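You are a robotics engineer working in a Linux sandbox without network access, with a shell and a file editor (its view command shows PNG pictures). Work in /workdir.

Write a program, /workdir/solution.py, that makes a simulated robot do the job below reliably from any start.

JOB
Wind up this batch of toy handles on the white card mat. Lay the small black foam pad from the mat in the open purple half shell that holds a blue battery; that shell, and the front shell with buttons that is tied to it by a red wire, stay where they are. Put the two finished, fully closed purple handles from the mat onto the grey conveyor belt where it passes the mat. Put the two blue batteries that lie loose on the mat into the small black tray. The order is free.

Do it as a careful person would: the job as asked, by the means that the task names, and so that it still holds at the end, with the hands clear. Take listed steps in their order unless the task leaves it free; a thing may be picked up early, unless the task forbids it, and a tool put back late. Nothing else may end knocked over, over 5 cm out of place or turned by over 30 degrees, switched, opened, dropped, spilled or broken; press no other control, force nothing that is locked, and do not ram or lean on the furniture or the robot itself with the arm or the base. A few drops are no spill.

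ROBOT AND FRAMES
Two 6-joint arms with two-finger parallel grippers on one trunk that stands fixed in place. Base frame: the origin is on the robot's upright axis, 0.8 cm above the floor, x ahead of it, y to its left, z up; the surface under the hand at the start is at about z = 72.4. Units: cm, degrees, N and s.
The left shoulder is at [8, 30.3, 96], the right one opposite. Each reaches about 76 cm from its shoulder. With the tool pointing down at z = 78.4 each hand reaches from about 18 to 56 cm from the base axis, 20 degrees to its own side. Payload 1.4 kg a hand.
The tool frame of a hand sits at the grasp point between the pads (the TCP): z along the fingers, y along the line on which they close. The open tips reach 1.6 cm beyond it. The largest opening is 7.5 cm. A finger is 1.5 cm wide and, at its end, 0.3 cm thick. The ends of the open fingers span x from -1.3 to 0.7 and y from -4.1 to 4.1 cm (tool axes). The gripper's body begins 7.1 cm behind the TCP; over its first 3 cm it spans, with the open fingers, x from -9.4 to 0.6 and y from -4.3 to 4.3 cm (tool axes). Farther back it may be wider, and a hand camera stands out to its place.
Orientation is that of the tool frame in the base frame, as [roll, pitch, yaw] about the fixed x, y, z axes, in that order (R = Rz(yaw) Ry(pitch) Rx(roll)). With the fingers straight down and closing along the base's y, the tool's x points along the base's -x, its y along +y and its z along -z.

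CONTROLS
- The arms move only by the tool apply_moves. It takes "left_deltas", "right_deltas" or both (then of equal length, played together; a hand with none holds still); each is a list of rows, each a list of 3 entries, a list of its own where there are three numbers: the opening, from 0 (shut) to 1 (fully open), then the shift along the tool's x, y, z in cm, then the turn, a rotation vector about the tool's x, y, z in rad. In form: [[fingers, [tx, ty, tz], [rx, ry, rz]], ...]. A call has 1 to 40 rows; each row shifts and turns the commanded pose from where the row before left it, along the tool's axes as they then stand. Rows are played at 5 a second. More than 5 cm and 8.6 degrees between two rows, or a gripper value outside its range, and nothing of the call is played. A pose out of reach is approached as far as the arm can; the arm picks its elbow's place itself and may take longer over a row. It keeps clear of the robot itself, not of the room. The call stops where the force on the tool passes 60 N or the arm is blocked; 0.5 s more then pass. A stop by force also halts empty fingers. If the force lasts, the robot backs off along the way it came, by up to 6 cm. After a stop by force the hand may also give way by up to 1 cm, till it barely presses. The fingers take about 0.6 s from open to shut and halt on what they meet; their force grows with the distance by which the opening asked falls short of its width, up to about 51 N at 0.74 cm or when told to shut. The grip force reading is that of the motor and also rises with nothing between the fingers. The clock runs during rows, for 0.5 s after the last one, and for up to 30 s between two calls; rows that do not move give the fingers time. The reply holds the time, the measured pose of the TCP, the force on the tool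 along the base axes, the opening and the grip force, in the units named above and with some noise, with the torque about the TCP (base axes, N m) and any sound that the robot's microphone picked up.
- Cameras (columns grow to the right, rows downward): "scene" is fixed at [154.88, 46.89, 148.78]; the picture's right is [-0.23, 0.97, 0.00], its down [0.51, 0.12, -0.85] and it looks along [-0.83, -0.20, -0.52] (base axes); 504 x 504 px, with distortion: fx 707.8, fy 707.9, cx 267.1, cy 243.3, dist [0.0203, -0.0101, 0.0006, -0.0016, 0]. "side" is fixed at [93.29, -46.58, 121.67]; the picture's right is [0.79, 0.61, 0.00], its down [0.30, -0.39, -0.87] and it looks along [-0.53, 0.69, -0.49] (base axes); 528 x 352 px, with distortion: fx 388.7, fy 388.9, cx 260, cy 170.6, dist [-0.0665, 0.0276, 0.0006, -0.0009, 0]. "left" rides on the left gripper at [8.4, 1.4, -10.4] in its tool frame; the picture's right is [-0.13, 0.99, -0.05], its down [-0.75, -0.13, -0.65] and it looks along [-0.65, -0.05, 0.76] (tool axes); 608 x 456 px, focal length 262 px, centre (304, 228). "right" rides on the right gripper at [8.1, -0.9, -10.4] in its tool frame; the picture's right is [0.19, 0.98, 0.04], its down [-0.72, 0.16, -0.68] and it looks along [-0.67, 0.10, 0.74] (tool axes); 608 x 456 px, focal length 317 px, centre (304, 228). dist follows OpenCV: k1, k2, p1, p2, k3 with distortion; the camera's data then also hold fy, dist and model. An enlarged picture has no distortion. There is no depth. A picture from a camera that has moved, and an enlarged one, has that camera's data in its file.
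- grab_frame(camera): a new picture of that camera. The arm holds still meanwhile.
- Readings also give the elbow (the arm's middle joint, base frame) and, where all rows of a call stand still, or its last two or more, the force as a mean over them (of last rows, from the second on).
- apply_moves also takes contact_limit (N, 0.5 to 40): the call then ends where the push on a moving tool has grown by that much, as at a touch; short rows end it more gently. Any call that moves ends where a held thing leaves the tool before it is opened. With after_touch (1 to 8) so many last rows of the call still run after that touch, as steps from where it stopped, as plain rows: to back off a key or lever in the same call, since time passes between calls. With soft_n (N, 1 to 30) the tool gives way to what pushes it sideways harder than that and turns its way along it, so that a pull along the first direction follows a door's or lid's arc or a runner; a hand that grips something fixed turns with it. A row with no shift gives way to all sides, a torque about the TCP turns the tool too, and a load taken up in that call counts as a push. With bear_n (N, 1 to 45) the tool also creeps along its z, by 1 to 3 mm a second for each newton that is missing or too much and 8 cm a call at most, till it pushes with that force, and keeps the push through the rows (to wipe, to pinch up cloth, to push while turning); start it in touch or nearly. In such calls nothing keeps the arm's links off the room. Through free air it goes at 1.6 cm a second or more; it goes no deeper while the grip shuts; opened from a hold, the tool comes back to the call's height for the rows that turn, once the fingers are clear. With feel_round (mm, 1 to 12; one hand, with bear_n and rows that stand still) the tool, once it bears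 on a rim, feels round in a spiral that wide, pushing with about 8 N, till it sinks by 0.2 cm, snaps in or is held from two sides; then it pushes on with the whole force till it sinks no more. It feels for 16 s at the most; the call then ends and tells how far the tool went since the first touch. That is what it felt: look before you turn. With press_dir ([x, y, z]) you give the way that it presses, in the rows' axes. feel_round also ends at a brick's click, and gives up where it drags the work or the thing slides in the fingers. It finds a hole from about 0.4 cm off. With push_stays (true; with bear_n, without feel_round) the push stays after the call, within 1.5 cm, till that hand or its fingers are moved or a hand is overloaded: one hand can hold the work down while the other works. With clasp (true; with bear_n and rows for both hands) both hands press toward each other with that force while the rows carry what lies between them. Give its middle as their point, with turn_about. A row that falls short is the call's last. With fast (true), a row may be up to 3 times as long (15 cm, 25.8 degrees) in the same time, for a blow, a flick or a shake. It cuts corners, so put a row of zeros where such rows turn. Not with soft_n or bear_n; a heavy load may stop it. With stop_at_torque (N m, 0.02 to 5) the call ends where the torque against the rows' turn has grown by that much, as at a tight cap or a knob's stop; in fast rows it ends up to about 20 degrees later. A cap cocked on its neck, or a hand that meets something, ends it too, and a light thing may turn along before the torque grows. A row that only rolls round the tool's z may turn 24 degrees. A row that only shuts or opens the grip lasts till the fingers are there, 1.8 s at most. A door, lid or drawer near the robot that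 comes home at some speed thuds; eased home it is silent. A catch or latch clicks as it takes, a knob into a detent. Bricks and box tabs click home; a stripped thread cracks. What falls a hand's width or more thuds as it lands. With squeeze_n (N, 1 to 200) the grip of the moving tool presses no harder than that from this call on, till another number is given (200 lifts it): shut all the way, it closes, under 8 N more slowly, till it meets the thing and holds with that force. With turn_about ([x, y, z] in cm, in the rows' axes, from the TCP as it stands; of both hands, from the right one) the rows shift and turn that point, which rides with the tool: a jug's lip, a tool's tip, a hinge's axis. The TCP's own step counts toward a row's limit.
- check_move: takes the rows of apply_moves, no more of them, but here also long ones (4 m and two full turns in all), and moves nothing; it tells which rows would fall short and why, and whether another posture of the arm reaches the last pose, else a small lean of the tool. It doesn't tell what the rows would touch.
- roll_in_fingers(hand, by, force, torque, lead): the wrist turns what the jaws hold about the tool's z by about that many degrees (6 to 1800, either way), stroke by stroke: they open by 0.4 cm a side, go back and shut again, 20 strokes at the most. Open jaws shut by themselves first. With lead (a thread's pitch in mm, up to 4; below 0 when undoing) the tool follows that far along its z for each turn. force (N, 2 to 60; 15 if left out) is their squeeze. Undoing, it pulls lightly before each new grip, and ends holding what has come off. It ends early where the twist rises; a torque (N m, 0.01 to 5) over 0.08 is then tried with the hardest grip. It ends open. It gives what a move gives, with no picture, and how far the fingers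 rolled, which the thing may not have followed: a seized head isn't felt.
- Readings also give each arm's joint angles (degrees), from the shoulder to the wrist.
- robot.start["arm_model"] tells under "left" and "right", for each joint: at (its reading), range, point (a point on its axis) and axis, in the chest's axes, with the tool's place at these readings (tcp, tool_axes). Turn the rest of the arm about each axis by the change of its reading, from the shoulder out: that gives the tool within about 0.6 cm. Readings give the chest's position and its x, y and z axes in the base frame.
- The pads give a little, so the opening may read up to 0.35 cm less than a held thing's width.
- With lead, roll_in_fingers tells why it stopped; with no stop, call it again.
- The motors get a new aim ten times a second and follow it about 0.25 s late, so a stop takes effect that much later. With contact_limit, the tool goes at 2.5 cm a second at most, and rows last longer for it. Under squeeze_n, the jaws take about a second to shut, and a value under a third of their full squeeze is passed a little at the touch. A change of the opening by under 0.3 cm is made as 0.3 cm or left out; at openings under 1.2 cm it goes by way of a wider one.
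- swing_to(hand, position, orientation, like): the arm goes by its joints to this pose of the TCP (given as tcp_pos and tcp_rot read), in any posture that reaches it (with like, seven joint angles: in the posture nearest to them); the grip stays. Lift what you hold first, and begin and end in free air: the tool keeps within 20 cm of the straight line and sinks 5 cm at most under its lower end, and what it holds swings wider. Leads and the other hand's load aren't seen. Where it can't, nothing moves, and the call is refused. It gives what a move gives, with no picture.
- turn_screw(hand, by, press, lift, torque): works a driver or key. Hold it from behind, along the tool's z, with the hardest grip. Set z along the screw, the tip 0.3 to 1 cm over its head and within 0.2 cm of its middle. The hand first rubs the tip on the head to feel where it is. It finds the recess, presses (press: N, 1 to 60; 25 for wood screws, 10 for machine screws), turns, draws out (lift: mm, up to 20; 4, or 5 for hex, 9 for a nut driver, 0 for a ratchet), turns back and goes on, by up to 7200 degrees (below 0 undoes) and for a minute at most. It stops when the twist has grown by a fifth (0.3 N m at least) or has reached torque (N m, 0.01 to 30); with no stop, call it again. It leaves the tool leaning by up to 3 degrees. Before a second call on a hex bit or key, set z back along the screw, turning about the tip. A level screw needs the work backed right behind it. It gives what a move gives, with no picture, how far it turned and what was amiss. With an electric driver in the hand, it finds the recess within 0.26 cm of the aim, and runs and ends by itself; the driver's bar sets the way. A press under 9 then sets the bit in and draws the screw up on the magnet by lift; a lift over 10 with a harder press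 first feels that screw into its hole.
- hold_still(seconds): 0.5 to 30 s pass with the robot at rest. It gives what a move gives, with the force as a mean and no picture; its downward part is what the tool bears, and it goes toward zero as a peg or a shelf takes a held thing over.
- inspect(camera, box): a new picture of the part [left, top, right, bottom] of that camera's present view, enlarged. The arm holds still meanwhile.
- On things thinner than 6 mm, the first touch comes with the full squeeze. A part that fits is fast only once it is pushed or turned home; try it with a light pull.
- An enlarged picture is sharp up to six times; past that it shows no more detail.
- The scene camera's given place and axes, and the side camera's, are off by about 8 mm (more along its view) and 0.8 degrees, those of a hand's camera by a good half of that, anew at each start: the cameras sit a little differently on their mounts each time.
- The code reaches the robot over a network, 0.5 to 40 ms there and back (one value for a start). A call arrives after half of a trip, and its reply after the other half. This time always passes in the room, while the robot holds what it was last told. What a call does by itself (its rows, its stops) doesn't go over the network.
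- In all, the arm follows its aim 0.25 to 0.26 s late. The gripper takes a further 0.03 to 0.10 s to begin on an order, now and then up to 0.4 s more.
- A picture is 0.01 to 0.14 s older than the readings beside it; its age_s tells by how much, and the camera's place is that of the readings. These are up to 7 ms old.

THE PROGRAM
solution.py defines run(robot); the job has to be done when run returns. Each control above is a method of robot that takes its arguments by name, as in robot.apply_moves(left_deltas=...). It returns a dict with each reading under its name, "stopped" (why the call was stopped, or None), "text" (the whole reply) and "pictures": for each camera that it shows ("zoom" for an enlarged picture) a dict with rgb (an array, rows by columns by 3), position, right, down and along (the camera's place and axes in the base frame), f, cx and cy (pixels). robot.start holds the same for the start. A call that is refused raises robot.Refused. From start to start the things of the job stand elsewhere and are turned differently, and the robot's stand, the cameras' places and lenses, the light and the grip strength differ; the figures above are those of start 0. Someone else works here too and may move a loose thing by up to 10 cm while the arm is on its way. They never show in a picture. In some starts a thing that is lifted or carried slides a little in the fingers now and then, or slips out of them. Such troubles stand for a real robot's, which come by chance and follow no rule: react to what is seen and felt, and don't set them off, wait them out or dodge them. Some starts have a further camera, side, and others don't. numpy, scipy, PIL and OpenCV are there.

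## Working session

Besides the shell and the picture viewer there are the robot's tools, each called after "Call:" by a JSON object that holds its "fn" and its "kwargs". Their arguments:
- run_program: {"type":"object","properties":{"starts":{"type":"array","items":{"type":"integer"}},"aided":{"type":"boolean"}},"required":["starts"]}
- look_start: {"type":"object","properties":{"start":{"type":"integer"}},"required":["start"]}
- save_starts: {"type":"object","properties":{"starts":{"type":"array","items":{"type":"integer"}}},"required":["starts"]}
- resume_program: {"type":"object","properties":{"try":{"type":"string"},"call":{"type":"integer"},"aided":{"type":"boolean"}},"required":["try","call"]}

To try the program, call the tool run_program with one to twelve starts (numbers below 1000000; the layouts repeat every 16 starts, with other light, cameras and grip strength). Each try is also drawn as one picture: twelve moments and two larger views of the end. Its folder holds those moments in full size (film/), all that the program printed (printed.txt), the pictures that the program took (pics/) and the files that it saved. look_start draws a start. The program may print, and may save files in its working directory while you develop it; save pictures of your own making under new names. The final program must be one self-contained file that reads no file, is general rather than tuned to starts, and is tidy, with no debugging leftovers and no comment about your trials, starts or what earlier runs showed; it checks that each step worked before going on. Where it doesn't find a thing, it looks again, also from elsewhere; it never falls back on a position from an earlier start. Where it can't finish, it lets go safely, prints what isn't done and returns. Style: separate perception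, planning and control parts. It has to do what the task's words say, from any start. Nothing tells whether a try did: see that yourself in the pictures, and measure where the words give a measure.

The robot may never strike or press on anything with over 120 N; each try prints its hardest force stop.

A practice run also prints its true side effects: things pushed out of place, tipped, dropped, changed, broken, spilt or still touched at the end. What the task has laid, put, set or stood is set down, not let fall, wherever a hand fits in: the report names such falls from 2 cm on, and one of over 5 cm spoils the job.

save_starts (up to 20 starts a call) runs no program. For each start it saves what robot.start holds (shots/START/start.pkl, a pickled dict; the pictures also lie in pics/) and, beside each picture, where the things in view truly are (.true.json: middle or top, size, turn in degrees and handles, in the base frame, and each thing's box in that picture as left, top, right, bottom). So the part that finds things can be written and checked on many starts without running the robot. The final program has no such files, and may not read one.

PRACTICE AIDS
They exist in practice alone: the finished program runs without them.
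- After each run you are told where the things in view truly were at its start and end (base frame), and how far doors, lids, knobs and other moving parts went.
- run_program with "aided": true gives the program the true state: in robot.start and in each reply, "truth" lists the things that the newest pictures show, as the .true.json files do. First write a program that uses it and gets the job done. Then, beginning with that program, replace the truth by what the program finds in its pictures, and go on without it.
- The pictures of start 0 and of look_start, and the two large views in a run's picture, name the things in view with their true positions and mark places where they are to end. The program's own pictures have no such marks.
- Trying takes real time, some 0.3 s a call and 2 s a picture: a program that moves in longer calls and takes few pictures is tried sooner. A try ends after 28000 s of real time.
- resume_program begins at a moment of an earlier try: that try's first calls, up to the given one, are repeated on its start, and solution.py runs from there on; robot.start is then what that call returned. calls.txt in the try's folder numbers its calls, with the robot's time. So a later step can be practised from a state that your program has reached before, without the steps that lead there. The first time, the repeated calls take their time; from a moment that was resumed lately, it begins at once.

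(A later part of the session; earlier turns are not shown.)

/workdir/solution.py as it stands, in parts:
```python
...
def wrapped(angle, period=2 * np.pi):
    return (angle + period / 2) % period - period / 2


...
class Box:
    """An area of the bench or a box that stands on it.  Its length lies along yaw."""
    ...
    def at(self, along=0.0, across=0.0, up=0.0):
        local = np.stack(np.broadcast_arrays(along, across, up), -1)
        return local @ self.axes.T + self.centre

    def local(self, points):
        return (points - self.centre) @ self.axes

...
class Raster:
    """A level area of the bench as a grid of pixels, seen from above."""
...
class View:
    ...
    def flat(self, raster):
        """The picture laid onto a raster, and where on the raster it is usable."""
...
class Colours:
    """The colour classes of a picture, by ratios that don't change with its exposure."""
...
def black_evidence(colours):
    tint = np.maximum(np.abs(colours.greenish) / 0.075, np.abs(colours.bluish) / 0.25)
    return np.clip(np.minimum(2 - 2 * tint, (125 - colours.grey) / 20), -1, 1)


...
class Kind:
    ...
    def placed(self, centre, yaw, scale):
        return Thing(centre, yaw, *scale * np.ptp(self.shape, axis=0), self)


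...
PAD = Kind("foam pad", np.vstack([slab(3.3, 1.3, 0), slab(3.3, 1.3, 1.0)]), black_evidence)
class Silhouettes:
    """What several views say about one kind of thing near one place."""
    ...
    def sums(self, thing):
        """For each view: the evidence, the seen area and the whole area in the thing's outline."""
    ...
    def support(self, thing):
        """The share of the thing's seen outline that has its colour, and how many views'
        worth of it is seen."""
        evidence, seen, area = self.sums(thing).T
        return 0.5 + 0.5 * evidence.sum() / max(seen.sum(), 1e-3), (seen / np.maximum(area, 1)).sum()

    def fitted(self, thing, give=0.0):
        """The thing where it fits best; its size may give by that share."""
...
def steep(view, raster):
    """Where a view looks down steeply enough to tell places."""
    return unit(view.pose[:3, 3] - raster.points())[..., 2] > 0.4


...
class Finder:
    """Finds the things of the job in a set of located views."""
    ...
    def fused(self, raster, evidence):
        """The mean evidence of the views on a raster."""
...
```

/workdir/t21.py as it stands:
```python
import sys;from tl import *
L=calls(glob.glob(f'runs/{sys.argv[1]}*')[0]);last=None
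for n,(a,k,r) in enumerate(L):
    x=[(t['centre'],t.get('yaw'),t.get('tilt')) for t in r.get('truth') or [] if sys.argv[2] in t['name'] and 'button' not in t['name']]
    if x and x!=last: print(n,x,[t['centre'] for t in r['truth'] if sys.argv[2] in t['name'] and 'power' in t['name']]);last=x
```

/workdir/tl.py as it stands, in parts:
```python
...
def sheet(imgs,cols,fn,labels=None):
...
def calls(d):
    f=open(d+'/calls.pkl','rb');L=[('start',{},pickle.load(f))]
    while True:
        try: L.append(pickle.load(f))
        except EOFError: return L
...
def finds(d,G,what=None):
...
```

Call:
{"fn": "run_program", "kwargs": {"starts": [27,13,4,2], "aided": true}}

```text
start 27: the program ran to its end; ended at 356 s after 230 calls; force stops 0; side effects: none; picture: runs/013_start27/film.png
truly, at the start (base frame, cm): foam pad middle [56.6, 14.7, 84.7]; toy handle number one middle [51.2, 2.0, 84.9], turned -88.0 degrees; finished handle number twelve middle [35.5, -8.5, 85.9], turned 174.0 degrees; conveyor belt top [84.9, -3.7, 83.8], turned -97.0 degrees; finished handle number fourteen middle [63.6, -16.5, 85.9], turned 163.0 degrees; spare battery middle [53.3, -15.5, 84.8], turned 93.0 degrees; small parts tray top [47.2, -27.6, 84.1], turned -93.0 degrees; spare battery middle [59.1, -10.9, 84.8], turned -130.0 degrees; flat strip of tape middle [40.4, 32.9, 84.1], turned -112.0 degrees; crumpled wad of tape middle [40.6, 36.0, 89.6], turned -25.0 degrees; small parts tray middle [47.2, -27.6, 84.9], turned -93.0 degrees; crumpled wad of tape middle [36.0, -20.4, 84.2], turned -135.0 degrees; wire tool rest middle [50.0, -37.3, 86.7], turned -95.0 degrees; crumpled wad of tape middle [32.1, -19.6, 84.2], turned -22.0 degrees; spare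 back shell middle [44.0, -43.7, 84.9], turned -95.0 degrees; spare back shell middle [40.8, -47.6, 84.9], turned 85.0 degrees
truly, at the end (base frame, cm): foam pad middle [45.7, 1.7, 86.1]; toy handle number one middle [51.2, 2.0, 84.9], turned -88.0 degrees; finished handle number twelve middle [80.9, 15.3, 85.7], turned 3.0 degrees; conveyor belt top [84.9, -3.7, 83.8], turned -97.0 degrees; finished handle number fourteen middle [73.7, -13.0, 85.7], turned 175.0 degrees; spare battery middle [49.5, -27.7, 84.9], turned 88.0 degrees; small parts tray top [47.2, -27.6, 84.1], turned -93.0 degrees; spare battery middle [43.9, -27.5, 84.9], turned 122.0 degrees; crumpled wad of tape middle [40.6, 36.0, 89.6], turned -25.0 degrees; spare back shell middle [40.8, -47.6, 84.9], turned 85.0 degrees; shell tray middle [41.9, -49.8, 86.3], turned -95.0 degrees; spare back shell middle [44.0, -43.7, 84.9], turned -95.0 degrees; cracked back shell middle [42.9, -52.3, 84.9], turned -95.0 degrees; spare back shell middle [39.8, -56.2, 84.9], turned 85.0 degrees; flat strip of tape middle [40.4, 32.9, 84.1], turned -112.0 degrees; wire tool rest middle [50.0, -37.3, 86.7], turned -95.0 degrees
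truly, parts that move: finished handle number twelve power button slides from 0 (shut) to 1 (open) mm: -0 at the start, -0 to -0 on the way, -0 at the end; toy handle number one plus button slides from 0 (shut) to 1 (open) mm: -0 at the start, -0 to -0 on the way, -0 at the end; toy handle number one mode button slides from 0 (shut) to 1 (open) mm: -0 at the start, -0 to -0 on the way, -0 at the end; toy handle number one power button slides from 0 (shut) to 1 (open) mm: -0 at the start, -0 to -0 on the way, -0 at the end; finished handle number twelve minus button slides from 0 (shut) to 1 (open) mm: -0 at the start, -0 to -0 on the way, -0 at the end; toy handle number one minus button slides from 0 (shut) to 1 (open) mm: -0 at the start, -0 to -0 on the way, -0 at the end; finished handle number twelve plus button slides from 0 (shut) to 1 (open) mm: -0 at the start, -0 to -0 on the way, -0 at the end; finished handle number twelve mode button slides from 0 (shut) to 1 (open) mm: -0 at the start, -0 to -0 on the way, -0 at the end
Looking again: the handle isn't where it was expected.
Not done: 1 x foam pad not seen at its goal.

start 13: the program ran to its end; ended at 315 s after 206 calls; force stops 0; side effects: none; picture: runs/013_start13/film.png
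truly, at the start (base frame, cm): foam pad middle [51.5, 29.7, 81.7]; toy handle number one middle [49.4, 16.7, 81.9], turned -74.0 degrees; finished handle number twelve middle [37.0, 4.6, 82.9], turned -168.0 degrees; conveyor belt top [82.0, 19.0, 80.9], turned -83.0 degrees; finished handle number fourteen middle [63.1, 6.6, 82.9], turned 170.0 degrees; spare battery middle [44.1, 2.1, 81.9], turned 9.0 degrees; small parts tray top [55.6, -12.6, 81.2], turned -85.0 degrees; spare battery middle [48.8, 1.0, 81.9], turned -164.0 degrees; flat strip of tape middle [31.7, 20.4, 81.2], turned -51.0 degrees; finished handle number twelve power button middle [37.5, 2.5, 84.9], slid to -0.0 (shut 0.0, open 0.1); finished handle number twelve mode button middle [37.2, 4.0, 84.8], slid to -0.0 (shut 0.0, open 0.1); crumpled wad of tape middle [36.6, -7.8, 81.2], turned -8.0 degrees; finished handle number twelve plus button middle [36.9, 5.3, 84.7], slid to -0.0 (shut 0.0, open 0.1); finished handle number twelve minus button middle [36.6, 6.7, 84.6], slid to -0.0 (shut 0.0, open 0.1); crumpled wad of tape middle [40.4, -7.6, 81.3], turned -121.0 degrees; crumpled wad of tape middle [31.8, 45.8, 86.4], turned -11.0 degrees
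truly, at the end (base frame, cm): foam pad middle [44.2, 15.3, 83.1]; toy handle number one middle [49.4, 16.7, 81.9], turned -74.0 degrees; finished handle number twelve middle [71.5, 35.5, 82.6], turned -173.0 degrees; conveyor belt top [82.0, 19.0, 80.9], turned -83.0 degrees; finished handle number fourteen middle [72.5, 11.7, 82.7], turned -173.0 degrees; spare battery middle [53.2, -13.1, 81.9], turned -52.0 degrees; small parts tray top [55.6, -12.6, 81.2], turned -85.0 degrees; spare battery middle [58.3, -12.7, 81.9], turned 96.0 degrees; crumpled wad of tape middle [31.8, 45.8, 86.4], turned -11.0 degrees; flat strip of tape middle [32.3, 43.0, 81.2], turned -98.0 degrees; foam tray middle [44.4, 59.8, 83.6], turned -80.0 degrees; flat strip of tape middle [31.7, 20.4, 81.2], turned -51.0 degrees; spare back shell middle [52.8, -40.5, 82.0], turned 100.0 degrees; round parts dish middle [42.5, 72.2, 87.0], turned -83.0 degrees; spare back shell middle [51.6, -32.3, 82.0], turned 100.0 degrees; shell tray middle [53.1, -34.0, 83.3], turned -80.0 degrees
truly, parts that move: finished handle number twelve power button slides from 0 (shut) to 1 (open) mm: -0 at the start, -0 to -0 on the way, -0 at the end; finished handle number twelve mode button slides from 0 (shut) to 1 (open) mm: -0 at the start, -0 to -0 on the way, -0 at the end; finished handle number twelve plus button slides from 0 (shut) to 1 (open) mm: -0 at the start, -0 to -0 on the way, -0 at the end; finished handle number twelve minus button slides from 0 (shut) to 1 (open) mm: -0 at the start, -0 to -0 on the way, -0 at the end; toy handle number one minus button slides from 0 (shut) to 1 (open) mm: -0 at the start, -0 to -0 on the way, -0 at the end; toy handle number one plus button slides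 from 0 (shut) to 1 (open) mm: -0 at the start, -0 to -0 on the way, -0 at the end; toy handle number one mode button slides from 0 (shut) to 1 (open) mm: -0 at the start, -0 to -0 on the way, -0 at the end; toy handle number one power button slides from 0 (shut) to 1 (open) mm: -0 at the start, -0 to -0 on the way, -0 at the end
Not done: 1 x foam pad not seen at its goal.

start 4: the program ran to its end; ended at 361 s after 233 calls; force stops 0; side effects: none; picture: runs/013_start4/film.png
truly, at the start (base frame, cm): foam pad middle [26.6, 72.5, 85.2]; toy handle number one middle [32.6, 60.1, 85.4], turned -39.0 degrees; finished handle number twelve middle [51.9, 56.9, 86.5], turned 47.0 degrees; conveyor belt top [59.0, 81.7, 84.4], turned -48.0 degrees; finished handle number fourteen middle [29.8, 42.6, 86.5], turned 43.0 degrees; spare battery middle [38.2, 45.0, 85.4], turned 145.0 degrees; small parts tray top [53.6, 38.9, 84.7], turned 128.0 degrees; spare battery middle [48.3, 48.9, 85.4], turned 23.0 degrees; crumpled wad of tape middle [36.4, 31.6, 84.7], turned 27.0 degrees; crumpled wad of tape middle [39.6, 34.0, 84.8], turned -86.0 degrees; finished handle number fourteen plus button middle [30.4, 42.1, 88.3], slid to -0.0 (shut 0.0, open 0.1); small parts tray middle [53.6, 38.9, 85.4], turned 128.0 degrees; finished handle number fourteen mode button middle [29.4, 43.1, 88.4], slid to -0.0 (shut 0.0, open 0.1); finished handle number fourteen power button middle [28.3, 44.3, 88.6], slid to -0.0 (shut 0.0, open 0.1); wire tool rest middle [61.4, 33.4, 87.2], turned -46.0 degrees; spare back shell middle [62.3, 24.7, 85.5], turned -46.0 degrees
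truly, at the end (base frame, cm): foam pad middle [29.5, 55.9, 86.5]; toy handle number one middle [32.7, 60.1, 85.4], turned -39.0 degrees; finished handle number twelve middle [46.0, 88.2, 86.2], turned 44.0 degrees; conveyor belt top [59.0, 81.7, 84.4], turned -48.0 degrees; finished handle number fourteen middle [59.9, 73.2, 86.2], turned -145.0 degrees; spare battery middle [55.9, 39.4, 85.4], turned 138.0 degrees; small parts tray top [53.6, 38.9, 84.7], turned 128.0 degrees; spare battery middle [51.7, 37.1, 85.4], turned -15.0 degrees; toy handle number one minus button middle [34.1, 54.9, 86.9], slid to -0.0 (shut 0.0, open 0.1); toy handle number one plus button middle [35.1, 55.9, 86.9], slid to -0.0 (shut 0.0, open 0.1); toy handle number one mode button middle [36.1, 57.0, 87.0], slid to -0.0 (shut 0.0, open 0.1); front shell middle [35.6, 56.4, 85.9], turned -43.0 degrees; toy handle number one power button middle [37.2, 58.2, 87.1], slid to -0.0 (shut 0.0, open 0.1); flat strip of tape middle [15.3, 52.7, 84.7], turned -16.0 degrees; battery middle [33.4, 61.1, 85.8], turned -39.0 degrees; crumpled wad of tape middle [39.6, 34.0, 84.8], turned -86.0 degrees
truly, parts that move: finished handle number fourteen plus button slides from 0 (shut) to 1 (open) mm: -0 at the start, -0 to -0 on the way, -0 at the end; finished handle number fourteen mode button slides from 0 (shut) to 1 (open) mm: -0 at the start, -0 to -0 on the way, -0 at the end; finished handle number fourteen power button slides from 0 (shut) to 1 (open) mm: -0 at the start, -0 to -0 on the way, -0 at the end; toy handle number one minus button slides from 0 (shut) to 1 (open) mm: -0 at the start, -0 to -0 on the way, -0 at the end; toy handle number one plus button slides from 0 (shut) to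 1 (open) mm: -0 at the start, -0 to -0 on the way, -0 at the end; toy handle number one mode button slides from 0 (shut) to 1 (open) mm: -0 at the start, -0 to -0 on the way, -0 at the end; toy handle number one power button slides from 0 (shut) to 1 (open) mm: -0 at the start, -0 to -0 on the way, -0 at the end; finished handle number fourteen minus button slides from 0 (shut) to 1 (open) mm: -0 at the start, -0 to -0 on the way, -0 at the end
Looking again: the handle isn't where it was expected.
Looking again: the handle isn't where it was expected.
Not done: 1 x foam pad not seen at its goal.

start 2: the program ran to its end; ended at 316 s after 198 calls; force stops 0; side effects: none; picture: runs/013_start2/film.png
truly, at the start (base frame, cm): foam pad middle [48.8, 14.4, 81.6]; toy handle number one middle [44.3, 1.9, 81.8], turned -85.0 degrees; finished handle number twelve middle [57.0, -3.6, 82.8], turned -22.0 degrees; conveyor belt top [76.8, -1.7, 80.7], turned -94.0 degrees; finished handle number fourteen middle [29.4, -7.6, 82.8], turned -8.0 degrees; spare battery middle [37.6, -12.3, 81.7], turned 37.0 degrees; small parts tray top [44.8, -26.7, 81.0], turned -91.0 degrees; spare battery middle [49.8, -16.4, 81.7], turned -148.0 degrees; flat strip of tape middle [27.6, 8.8, 81.0], turned -62.0 degrees; finished handle number fourteen minus button middle [29.1, -9.6, 84.4], slid to -0.0 (shut 0.0, open 0.1); finished handle number fourteen plus button middle [29.3, -8.3, 84.5], slid to -0.0 (shut 0.0, open 0.1); finished handle number fourteen power button middle [29.8, -5.4, 84.8], slid to -0.0 (shut 0.0, open 0.1); finished handle number fourteen mode button middle [29.5, -6.9, 84.7], slid to -0.0 (shut 0.0, open 0.1); crumpled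 wad of tape middle [27.2, -19.8, 81.1], turned -19.0 degrees; crumpled wad of tape middle [31.0, -20.4, 81.1], turned -132.0 degrees; battery lead middle [41.4, -0.3, 82.0]
truly, at the end (base frame, cm): foam pad middle [38.9, 1.3, 82.9]; toy handle number one middle [44.3, 1.9, 81.8], turned -84.0 degrees; finished handle number twelve middle [68.3, -9.1, 82.5], turned -3.0 degrees; conveyor belt top [76.8, -1.7, 80.7], turned -94.0 degrees; finished handle number fourteen middle [70.4, 19.1, 82.5], turned -3.0 degrees; spare battery middle [47.5, -26.6, 81.8], turned 55.0 degrees; small parts tray top [44.8, -26.7, 81.0], turned -91.0 degrees; spare battery middle [42.7, -27.1, 81.8], turned -101.0 degrees; crumpled wad of tape middle [32.3, 33.8, 86.3], turned -22.0 degrees; spare back shell middle [36.6, -46.5, 81.8], turned 85.0 degrees; shell tray middle [37.6, -48.5, 83.1], turned -95.0 degrees; spare back shell middle [39.6, -42.7, 81.8], turned -95.0 degrees; cracked back shell middle [38.6, -50.9, 81.8], turned -95.0 degrees; spare back shell middle [35.6, -54.7, 81.8], turned 85.0 degrees; flat strip of tape middle [32.3, 30.9, 81.0], turned -109.0 degrees; wire tool rest middle [45.2, -35.8, 83.4], turned -92.0 degrees
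truly, parts that move: finished handle number fourteen minus button slides from 0 (shut) to 1 (open) mm: -0 at the start, -0 to -0 on the way, -0 at the end; finished handle number fourteen plus button slides from 0 (shut) to 1 (open) mm: -0 at the start, -0 to -0 on the way, -0 at the end; finished handle number fourteen power button slides from 0 (shut) to 1 (open) mm: -0 at the start, -0 to -0 on the way, -0 at the end; finished handle number fourteen mode button slides from 0 (shut) to 1 (open) mm: -0 at the start, -0 to -0 on the way, -0 at the end; toy handle number one minus button slides from 0 (shut) to 1 (open) mm: -0 at the start, -0 to -0 on the way, -0 at the end; toy handle number one mode button slides from 0 (shut) to 1 (open) mm: -0 at the start, -0 to -0 on the way, -0 at the end; toy handle number one plus button slides from 0 (shut) to 1 (open) mm: -0 at the start, -0 to -0 on the way, -0 at the end; toy handle number one power button slides from 0 (shut) to 1 (open) mm: -0 at the start, -0 to -0 on the way, -0 at the end
Not done: 1 x foam pad not seen at its goal.
```

```bash
cd /workdir && cat > ev.py <<'EOF'
import sys;from tl import *
import solution as G
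def box(t,top=False): return G.Box(np.array(t['top' if top else 'centre']),np.radians(t['yaw']),*t['size'][:2])
for pat in sys.argv[1:]:
  for d in sorted(glob.glob(f'runs/{pat}*')):
    L=calls(d);T={}
    for a,k,r in L:
        for t in r.get('truth') or []: T[t['name']+('^' if 'top' in t else '')]=t
    sh=T['toy handle number one'];k=sh['size'][1]/16.4;S=G.Box(np.array(sh['centre']),np.radians(sh['yaw']+90),0,0);p=T['foam pad'];c=S.local(np.array(p['corners']))/k;c=c[np.argsort(c[:,0])]
    o=f"{d[5:]} k{k:.2f} pad {S.local(np.array(p['centre']))/k} ends z {c[:2,2].mean():.2f} {c[2:,2].mean():.2f} top {(p['top_z']-sh['centre'][2])/k:.2f} |"
    B=box(T['conveyor belt^'],1)
    for n in('twelve','fourteen'):
        h=T['finished handle number '+n];l=B.local(np.array(h['centre']));o+=f" t{l[0]:.0f} in{B.width/2+l[1]:.1f} tilt{h['tilt']}"
    print(o)
EOF
python ev.py 012 013; python t21.py 013_start4 twelve;python t21.py 013_start4 fourteen;  grep -A22 '^PLAN handle' runs/013_start4/dbg.txt | grep 'PLAN\|open\|track\|p0.4' | sed 's/  */ /g' | cut -c1-130
```

```text
012_start0 k1.00 pad [-4.56 -0.02  0.9 ] ends z 0.75 1.10 top 1.60 | t-18 in5.4 tilt2 t1 in5.7 tilt2
012_start11 k1.15 pad [-3.75  0.13  0.87] ends z 1.18 0.52 top 2.01 | t-20 in11.8 tilt135 t11 in5.4 tilt16
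013_start13 k1.10 pad [-4.91  0.08  1.09] ends z 1.05 1.05 top 1.55 | t-18 in5.9 tilt17 t6 in4.0 tilt4
013_start2 k1.10 pad [-4.95 -0.03  1.  ] ends z 0.64 1.32 top 1.55 | t8 in6.4 tilt3 t-20 in6.6 tilt14
013_start27 k1.15 pad [-4.8  -0.09  1.05] ends z 0.83 1.22 top 1.57 | t-18 in8.7 tilt135 t11 in5.0 tilt22
013_start4 k1.14 pad [-4.63 -0.14  0.96] ends z 0.88 0.96 top 1.75 | t-14 in9.7 tilt24 t7 in10.0 tilt135
0 [([51.9, 56.9, 86.5], 47.0, 2)] []
76 [([51.6, 56.7, 88.6], 47.0, 2)] [[49.9, 58.3, 90.7]]
77 [([44.4, 86.8, 87.7], 44.0, 20)] [[42.3, 88.0, 89.6]]
79 [([44.5, 86.8, 87.0], 43.0, 20)] [[42.4, 88.0, 88.9]]
81 [([44.6, 86.9, 86.4], 44.0, 21)] [[42.5, 88.1, 88.4]]
82 [([44.9, 87.2, 86.4], 44.0, 22)] [[42.7, 88.4, 88.3]]
83 [([45.0, 87.3, 86.4], 44.0, 22)] [[42.8, 88.4, 88.3]]
84 [([46.2, 88.4, 86.2], 44.0, 32)] [[45.4, 90.8, 88.0]]
85 [([46.0, 88.2, 86.2], 44.0, 23)] [[45.0, 90.5, 88.2]]
126 [([46.0, 88.2, 86.2], 44.0, 24)] []
0 [([29.8, 42.6, 86.5], 43.0, 2)] [[28.3, 44.3, 88.6]]
117 [([29.4, 42.4, 90.1], 43.0, 3)] [[27.8, 44.1, 92.2]]
118 [([55.3, 69.3, 89.2], 44.0, 13)] [[53.4, 70.6, 91.3]]
120 [([55.9, 69.9, 87.4], 43.0, 14)] [[54.0, 71.2, 89.5]]
122 [([55.9, 69.8, 86.7], 43.0, 14)] [[53.9, 71.2, 88.8]]
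123 [([56.2, 70.0, 86.3], 43.0, 15)] [[54.3, 71.3, 88.4]]
124 [([56.3, 70.0, 86.3], 43.0, 14)] [[54.3, 71.3, 88.4]]
125 [([57.1, 70.8, 86.2], 44.0, 22)] [[56.1, 73.0, 88.2]]
126 [([59.9, 73.2, 86.2], -145.0, 135)] [[59.5, 76.0, 84.9]]
PLAN handle left a20>41 b0 open5.2 m7 @6.8,9.9,0 c5.6 lift2.5 [50.97 55.7 84.68] [44.89 86.14 84.23]
track handle 0.98 1.0 [0.11 0.02 0. ] 0
track handle 0.99 0.99 [-0.15 -0.01 0. ] 0
 #71 l p0.4 [50.06 54.71 90.22] err [0.05 0.01 0.3 ] Fz 0.3 w 5.23 pl 0.74 sag 0.19
 #72 l p0.4 [50.29 54.95 89.27] err [0.02 0.07 0.05] Fz 1.5 w 5.23 pl 0.74 sag 0.16
 #73 l p0.4 [50.52 55.18 88.31] err [-0.03 -0.04 0.13] Fz 1.0 w 5.23 pl 0.74 sag 0.09
 #74 l p0.4 [50.75 55.41 87.36] err [-0.02 -0.02 -0.08] Fz 0.0 w 5.23 pl 0.74 sag 0.13
 #81 l p0.4 [44.35 85.63 87.47] err [-0.06 0.13 0.16] Fz -0.6 w 3.59 pl 0.77 sag 0.79
 #82 l p0.4 [44.38 85.68 86.72] err [0.14 0.33 0.83] Fz 0.5 w 3.59 pl 0.77 sag 0.36
 #83 l p0.4 [44.38 85.68 86.72] err [0.05 0.34 0.81] Fz 0.0 w 3.59 pl 0.77 sag -0.06
 #84 open 4.88 4.88
 #85 l p0.4 [41.14 82.78 91.72] err [ 0.13 -0.15 -0.36] Fz -0.3 w 4.88 pl 0.76 sag 0.12
PLAN handle left a16>30 b0 open5.2 m5 @-13.5,7.0,0 c3.0 lift3.5 [28.6 41.85 84.68] [56.19 69.08 84.23]
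track handle 0.98 0.99 [ 0.1 -0.08 0. ] 0
track handle 0.99 0.98 [-0.06 -0.01 0. ] 0
 #112 l p0.4 [27.92 41.25 89.76] err [ 0. 0.02 -0.03] Fz 1.6 w 5.19 pl 0.76 sag 0.21
 #113 l p0.4 [28.1 41.43 88.91] err [-0.02 -0.02 -0.07] Fz 1.7 w 5.19 pl 0.76 sag 0.24
 #114 l p0.4 [28.28 41.61 88.06] err [-0.06 0.04 -0.06] Fz 1.7 w 5.19 pl 0.76 sag 0.27
 #115 l p0.4 [28.47 41.78 87.21] err [ 0.02 -0.05 0.04] Fz 0.9 w 5.19 pl 0.76 sag 0.26
 #122 l p0.4 [55.88 68.81 87.51] err [-0.18 -0.04 0.14] Fz -0.7 w 3.67 pl 0.74 sag 0.57
 #123 l p0.4 [55.88 68.79 86.68] err [-0.02 0.16 0.4 ] Fz 2.3 w 3.67 pl 0.76 sag 0.37
 #124 l p0.4 [55.88 68.79 86.68] err [0.12 0.15 0.4 ] Fz 3.1 w 3.67 pl 0.76 sag 0.16
 #125 open 4.93 4.95
 #126 l p0.4 [53.73 66.87 91.68] err [ 0.1 -0.01 -0.29] Fz 1.4 w 4.95 pl 0.77 sag 0.29
```

```bash
cd /workdir && grep -il goal start0/pics/*.json shots/0/pics/*.json runs/013_start27/pics/000*.json; ls start0 start0/pics; python - <<'EOF'
import cv2,numpy as np
I=[cv2.imread(f'start0/pics/000_{c}.png') for c in('left','side')]
out=[]
for i in I:
    m=(i[...,1]>200)&(i[...,0]<90)&(i[...,2]<90)
    print(i.shape,m.sum())
cv2.imwrite('view/s.png',cv2.resize(I[0][:260],None,fx=2,fy=2,interpolation=cv2.INTER_CUBIC))
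EOF
```

```text
start0:
pics

start0/pics:
000_left.json
000_left.png
000_right.json
000_right.png
000_scene.json
000_scene.png
000_side.json
000_side.png
(456, 608, 3) 642
(352, 528, 3) 725
```

View /workdir/view/s.png

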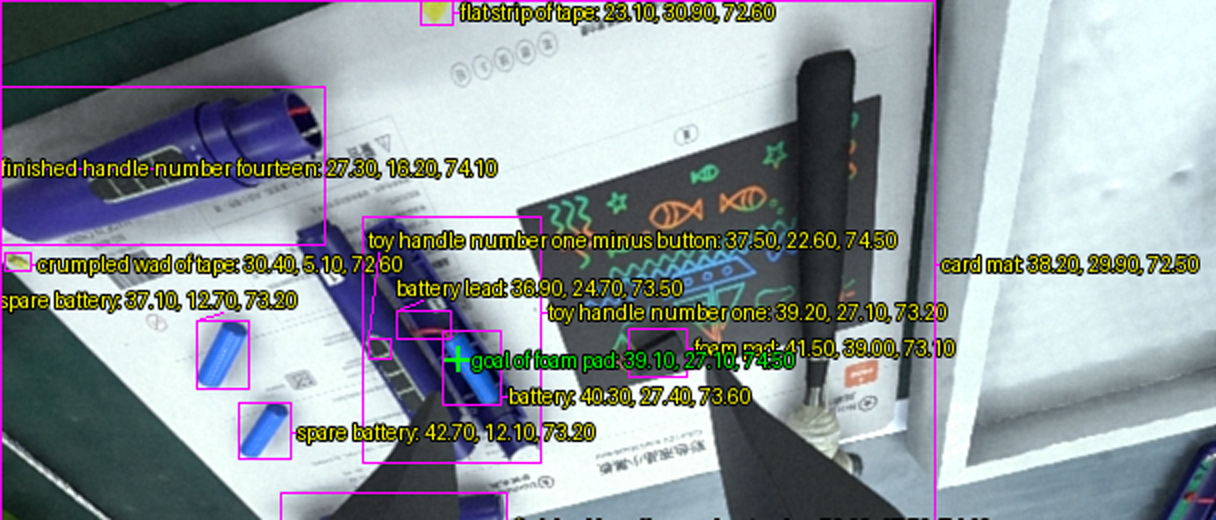

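```bash
cd /workdir && export OMP_NUM_THREADS=1 OPENBLAS_NUM_THREADS=1 && cat > t25.py <<'EOF'
import sys;from tl import *
import solution as G
for pat in sys.argv[1:]:
  for d in sorted(glob.glob(f'runs/{pat}*')):
    o=d[5:]
    for r in finds(d,G,'layout'):
        sh=[t for t in r.things if t.kind is G.OPEN_SHELL][0];k=r.mat.width/32.2
        pad=G.PAD.placed(sh.at(-0.27*sh.length,0,0.5*sh.height),sh.yaw,k)
        S=G.Silhouettes(r.views,r.white,pad);f=S.fitted(pad);a,b=S.support(f)
        e,s,ar=S.sums(f).T
        o+=f"\n  {'E' if any(t.kind is G.PAD for t in r.things) else 'F'} {a:.2f}/{b:.1f} {pad.local(f.centre)[:2]} {(0.5+0.5*e/np.maximum(s,1e-3))}"
        if 'F' in o: break
    print(o)
EOF
python t25.py 012 013; grep -h 'track foam' runs/013*/dbg.txt
```

```text
012_start0
  E 0.13/5.1 [2.92 1.93] [0.   0.03 0.25 0.28 0.08 0.01 1.18 3.31]
  F 0.76/5.7 [-0.1   0.01] [0.81 0.71 0.89 0.68 0.27 0.75 0.68 0.83]
012_start11
  E 50.90/0.0 [0.33 6.53] [ -1.68  11.93  -6.2   12.48  37.12 -10.25  23.35]
  E 2.06/0.0 [-4.83  7.22] [ 3.69  0.32 29.49 -1.67 20.82  3.21 -1.28]
  F 0.67/7.0 [0.64 0.21] [0.65 0.61 0.68 0.62 0.61 0.7  0.87]
013_start13
  E 0.34/6.0 [-0.73 -2.29] [0.39 0.5  0.01 0.   0.28 0.4  0.39 0.88]
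  F 0.81/5.7 [-0.27  0.19] [0.83 0.76 0.86 0.79 0.88 1.34 0.65 0.84]
013_start2
  E 80.99/-0.1 [-1.15  6.26] [-6.03 -2.43  7.02 69.4  -2.97  0.37 18.63  0.5 ]
  F 0.76/6.8 [-0.72  0.09] [0.74 0.7  0.76 0.85 0.85 0.5  0.61 0.79]
013_start27
  E 0.60/2.6 [-5.72 -6.34] [ 0.54  0.21 -0.    0.5  -0.    0.69  0.85  0.5 ]
  E 0.53/3.7 [ 2.11 -5.96] [0.   0.   0.71 0.54 0.   0.8  0.58 0.27]
  F 0.79/7.0 [1.7  2.59] [0.86 0.79 0.9  0.69 0.75 0.98 0.72 0.87]
013_start4
  E 0.18/0.3 [-0.43  6.54] [  0.42   0.46   7.12  -0.05  -8.28  28.37 -14.37]
  E 0.24/7.0 [-2.52 -1.98] [0.1  0.03 0.42 0.51 0.52 0.04 0.16]
  E 0.26/5.7 [-1.22 -2.33] [0.5  0.   0.61 0.46 0.57 0.   0.12]
  F 0.81/6.0 [-0.04 -0.07] [ 0.84  0.78  0.94  0.74 -2.89  0.    0.73  0.86]
track foam pad 0.98 1.0 [-0.38 -0.09  0.  ] 2
track foam pad 0.94 1.0 [-0.14  0.05  0.  ] 3
track foam pad 0.95 1.0 [-0.24  0.14  0.  ] 1
track foam pad 0.95 1.0 [ 0.28 -0.16  0.  ] 0
```

```bash
cd /workdir && export OMP_NUM_THREADS=1 OPENBLAS_NUM_THREADS=1 && cat > t25.py <<'EOF'
import sys;from tl import *
import solution as G
for pat in sys.argv[1:]:
  for d in sorted(glob.glob(f'runs/{pat}*')):
    o=d[5:];seen=set()
    for r in finds(d,G):
        if r.what=='track' and not(r.thing.kind is G.PAD and r.thing.centre[2]>r.mat.centre[2]+.3): continue
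        tag='T' if r.what=='track' else 'E' if any(t.kind is G.PAD and t.centre[2]<r.mat.centre[2]+.3 for t in r.things) else 'F'
        if tag in seen: continue
        seen.add(tag)
        sh=[t for t in r.things if t.kind is G.OPEN_SHELL][0];k=r.mat.width/32.2
        ra=G.Raster(G.Box(sh.at(-0.27*sh.length,0,0.72*sh.height),sh.yaw,2.6*k,0.9*k),10)
        o+=f"\n  {tag} {G.Finder(r,r.views).fused(ra,G.black_evidence).mean():.2f} "
        for v in r.views:
            c=G.Colours(*v.flat(ra),r.white);m=c.seen&G.steep(v,ra)
            if m.mean()>.5: o+=f" ({np.median(c.grey[m]):.0f},{np.median(c.bluish[m]):.2f},{G.black_evidence(c)[m].mean():.1f})"
    print(o)
EOF
python t25.py 012 013
```

```text
012_start0
  E -0.93  (49,0.84,-1.0) (41,0.90,-1.0) (50,0.74,-1.0) (52,0.68,-1.0) (48,0.73,-0.9) (49,0.73,-1.0)
  T 0.77  (57,0.04,1.0)
  F 0.83  (62,0.04,1.0) (62,0.03,1.0) (35,0.11,0.7) (68,0.06,0.8) (52,0.04,1.0)
012_start11
  E -0.94  (55,0.68,-1.0) (56,0.68,-1.0) (41,0.67,-1.0) (30,0.92,-1.0) (54,0.46,-0.9) (36,0.80,-1.0) (41,0.65,-1.0)
  T 0.38  (28,0.05,0.5)
  F 0.43  (37,0.05,0.5) (31,0.07,0.5) (39,0.05,0.4) (24,0.08,0.1) (24,0.10,-0.1) (79,0.03,0.7) (78,0.02,0.9)
013_start13
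  E -0.92  (53,0.64,-1.0) (46,0.75,-1.0) (42,0.74,-1.0) (49,0.53,-0.8) (52,0.41,-1.0) (53,0.36,-1.0)
  T 0.77  (54,-0.01,1.0)
  F 0.85  (47,0.00,1.0) (53,-0.01,1.0) (27,-0.02,1.0) (43,0.08,0.5) (38,0.05,1.0)
013_start2
  E -0.91  (44,0.64,-1.0) (38,0.91,-0.9) (37,0.71,-0.9) (50,0.49,-0.8) (47,0.66,-1.0) (47,0.57,-1.0)
  T 0.77  (46,-0.02,1.0)
  F 0.74  (46,-0.01,0.9) (39,-0.01,0.9) (52,-0.03,1.0) (51,-0.01,0.9) (57,-0.00,1.0) (33,0.08,0.1) (34,0.08,0.8)
013_start27
  E -0.95  (32,0.72,-1.0) (30,0.84,-1.0) (43,0.79,-1.0) (40,0.74,-1.0) (58,0.57,-1.0) (31,0.73,-1.0) (39,0.55,-1.0)
  T 0.77  (57,0.07,1.0)
  F -0.75  (55,0.87,-1.0) (59,0.80,-1.0) (62,0.89,-1.0) (63,0.25,-0.3) (64,0.18,-0.2) (54,0.63,-1.0) (54,0.69,-1.0)
013_start4
  E -0.93  (50,0.57,-1.0) (47,0.61,-1.0) (54,0.73,-1.0) (45,0.74,-1.0) (49,0.67,-0.9) (48,0.68,-1.0) (51,0.69,-0.9)
  T 0.77  (51,0.03,1.0)
  F 0.92  (51,0.04,1.0) (47,0.03,1.0) (47,0.03,1.0) (38,0.06,0.8) (61,0.02,1.0) (51,0.01,1.0)
```

```bash
cd /workdir && export OMP_NUM_THREADS=1 OPENBLAS_NUM_THREADS=1 && cat > t26.py <<'EOF'
import sys;from tl import *
import solution as G
I=[];lab=[]
for pat in sys.argv[1:]:
  for d in sorted(glob.glob(f'runs/{pat}*')):
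    o=d[5:];first=None
    for r in finds(d,G,'layout'):
        sh=[t for t in r.things if t.kind is G.OPEN_SHELL][0];first=first or sh
        e=first.local(sh.centre)[:2];y=G.wrapped(sh.yaw-first.yaw)/G.DEG
        o+=f" {e} {y:.0f}"
        if abs(e).max()>.6 or abs(y)>5:
            F=G.Finder(r,r.views);ra=G.Raster(G.Box(first.at(0,0,1.3),first.yaw,26,16),8)
            ev=F.fused(ra,G.purple_evidence)
            I+=[u8(np.dstack([127+127*ev]*3))]+[u8(v.flat(ra)[0]*(.4+.6*v.flat(ra)[1][...,None])) for v in r.views]+[0*u8(np.dstack([ev]*3))]*(9-len(r.views))
    print(o)
if I: sheet(I,5,'view/s.png')
EOF
python t26.py 012 013
```

```text
012_start0 [0. 0.] 0 [ 0.04 -0.01] 0 [0.08 0.  ] 0 [-0.78 -1.73] 16
012_start11 [0. 0.] 0 [0.06 0.02] -0 [-0.06 -0.01] 0 [-0.  0.] 0 [0.03 0.02] 0
013_start13 [0. 0.] 0 [-0.1  -0.02] 0 [0.04 0.01] 0 [-0.04 -0.01] 0
013_start2 [0. 0.] 0 [0.   0.02] 1 [-0.81 -1.79] 17 [ 0.19 -0.  ] 1
013_start27 [0. 0.] 0 [0.24 0.09] -0 [-1.07 -1.76] 14 [-0.66 -1.72] 14 [-0.8  -1.84] 15
013_start4 [0. 0.] 0 [ 0.01 -0.02] 0 [0.2  0.02] -0 [ 0.37 -0.05] 0 [ 0.37 -0.02] 0 [ 0.38 -0.04] 0
```

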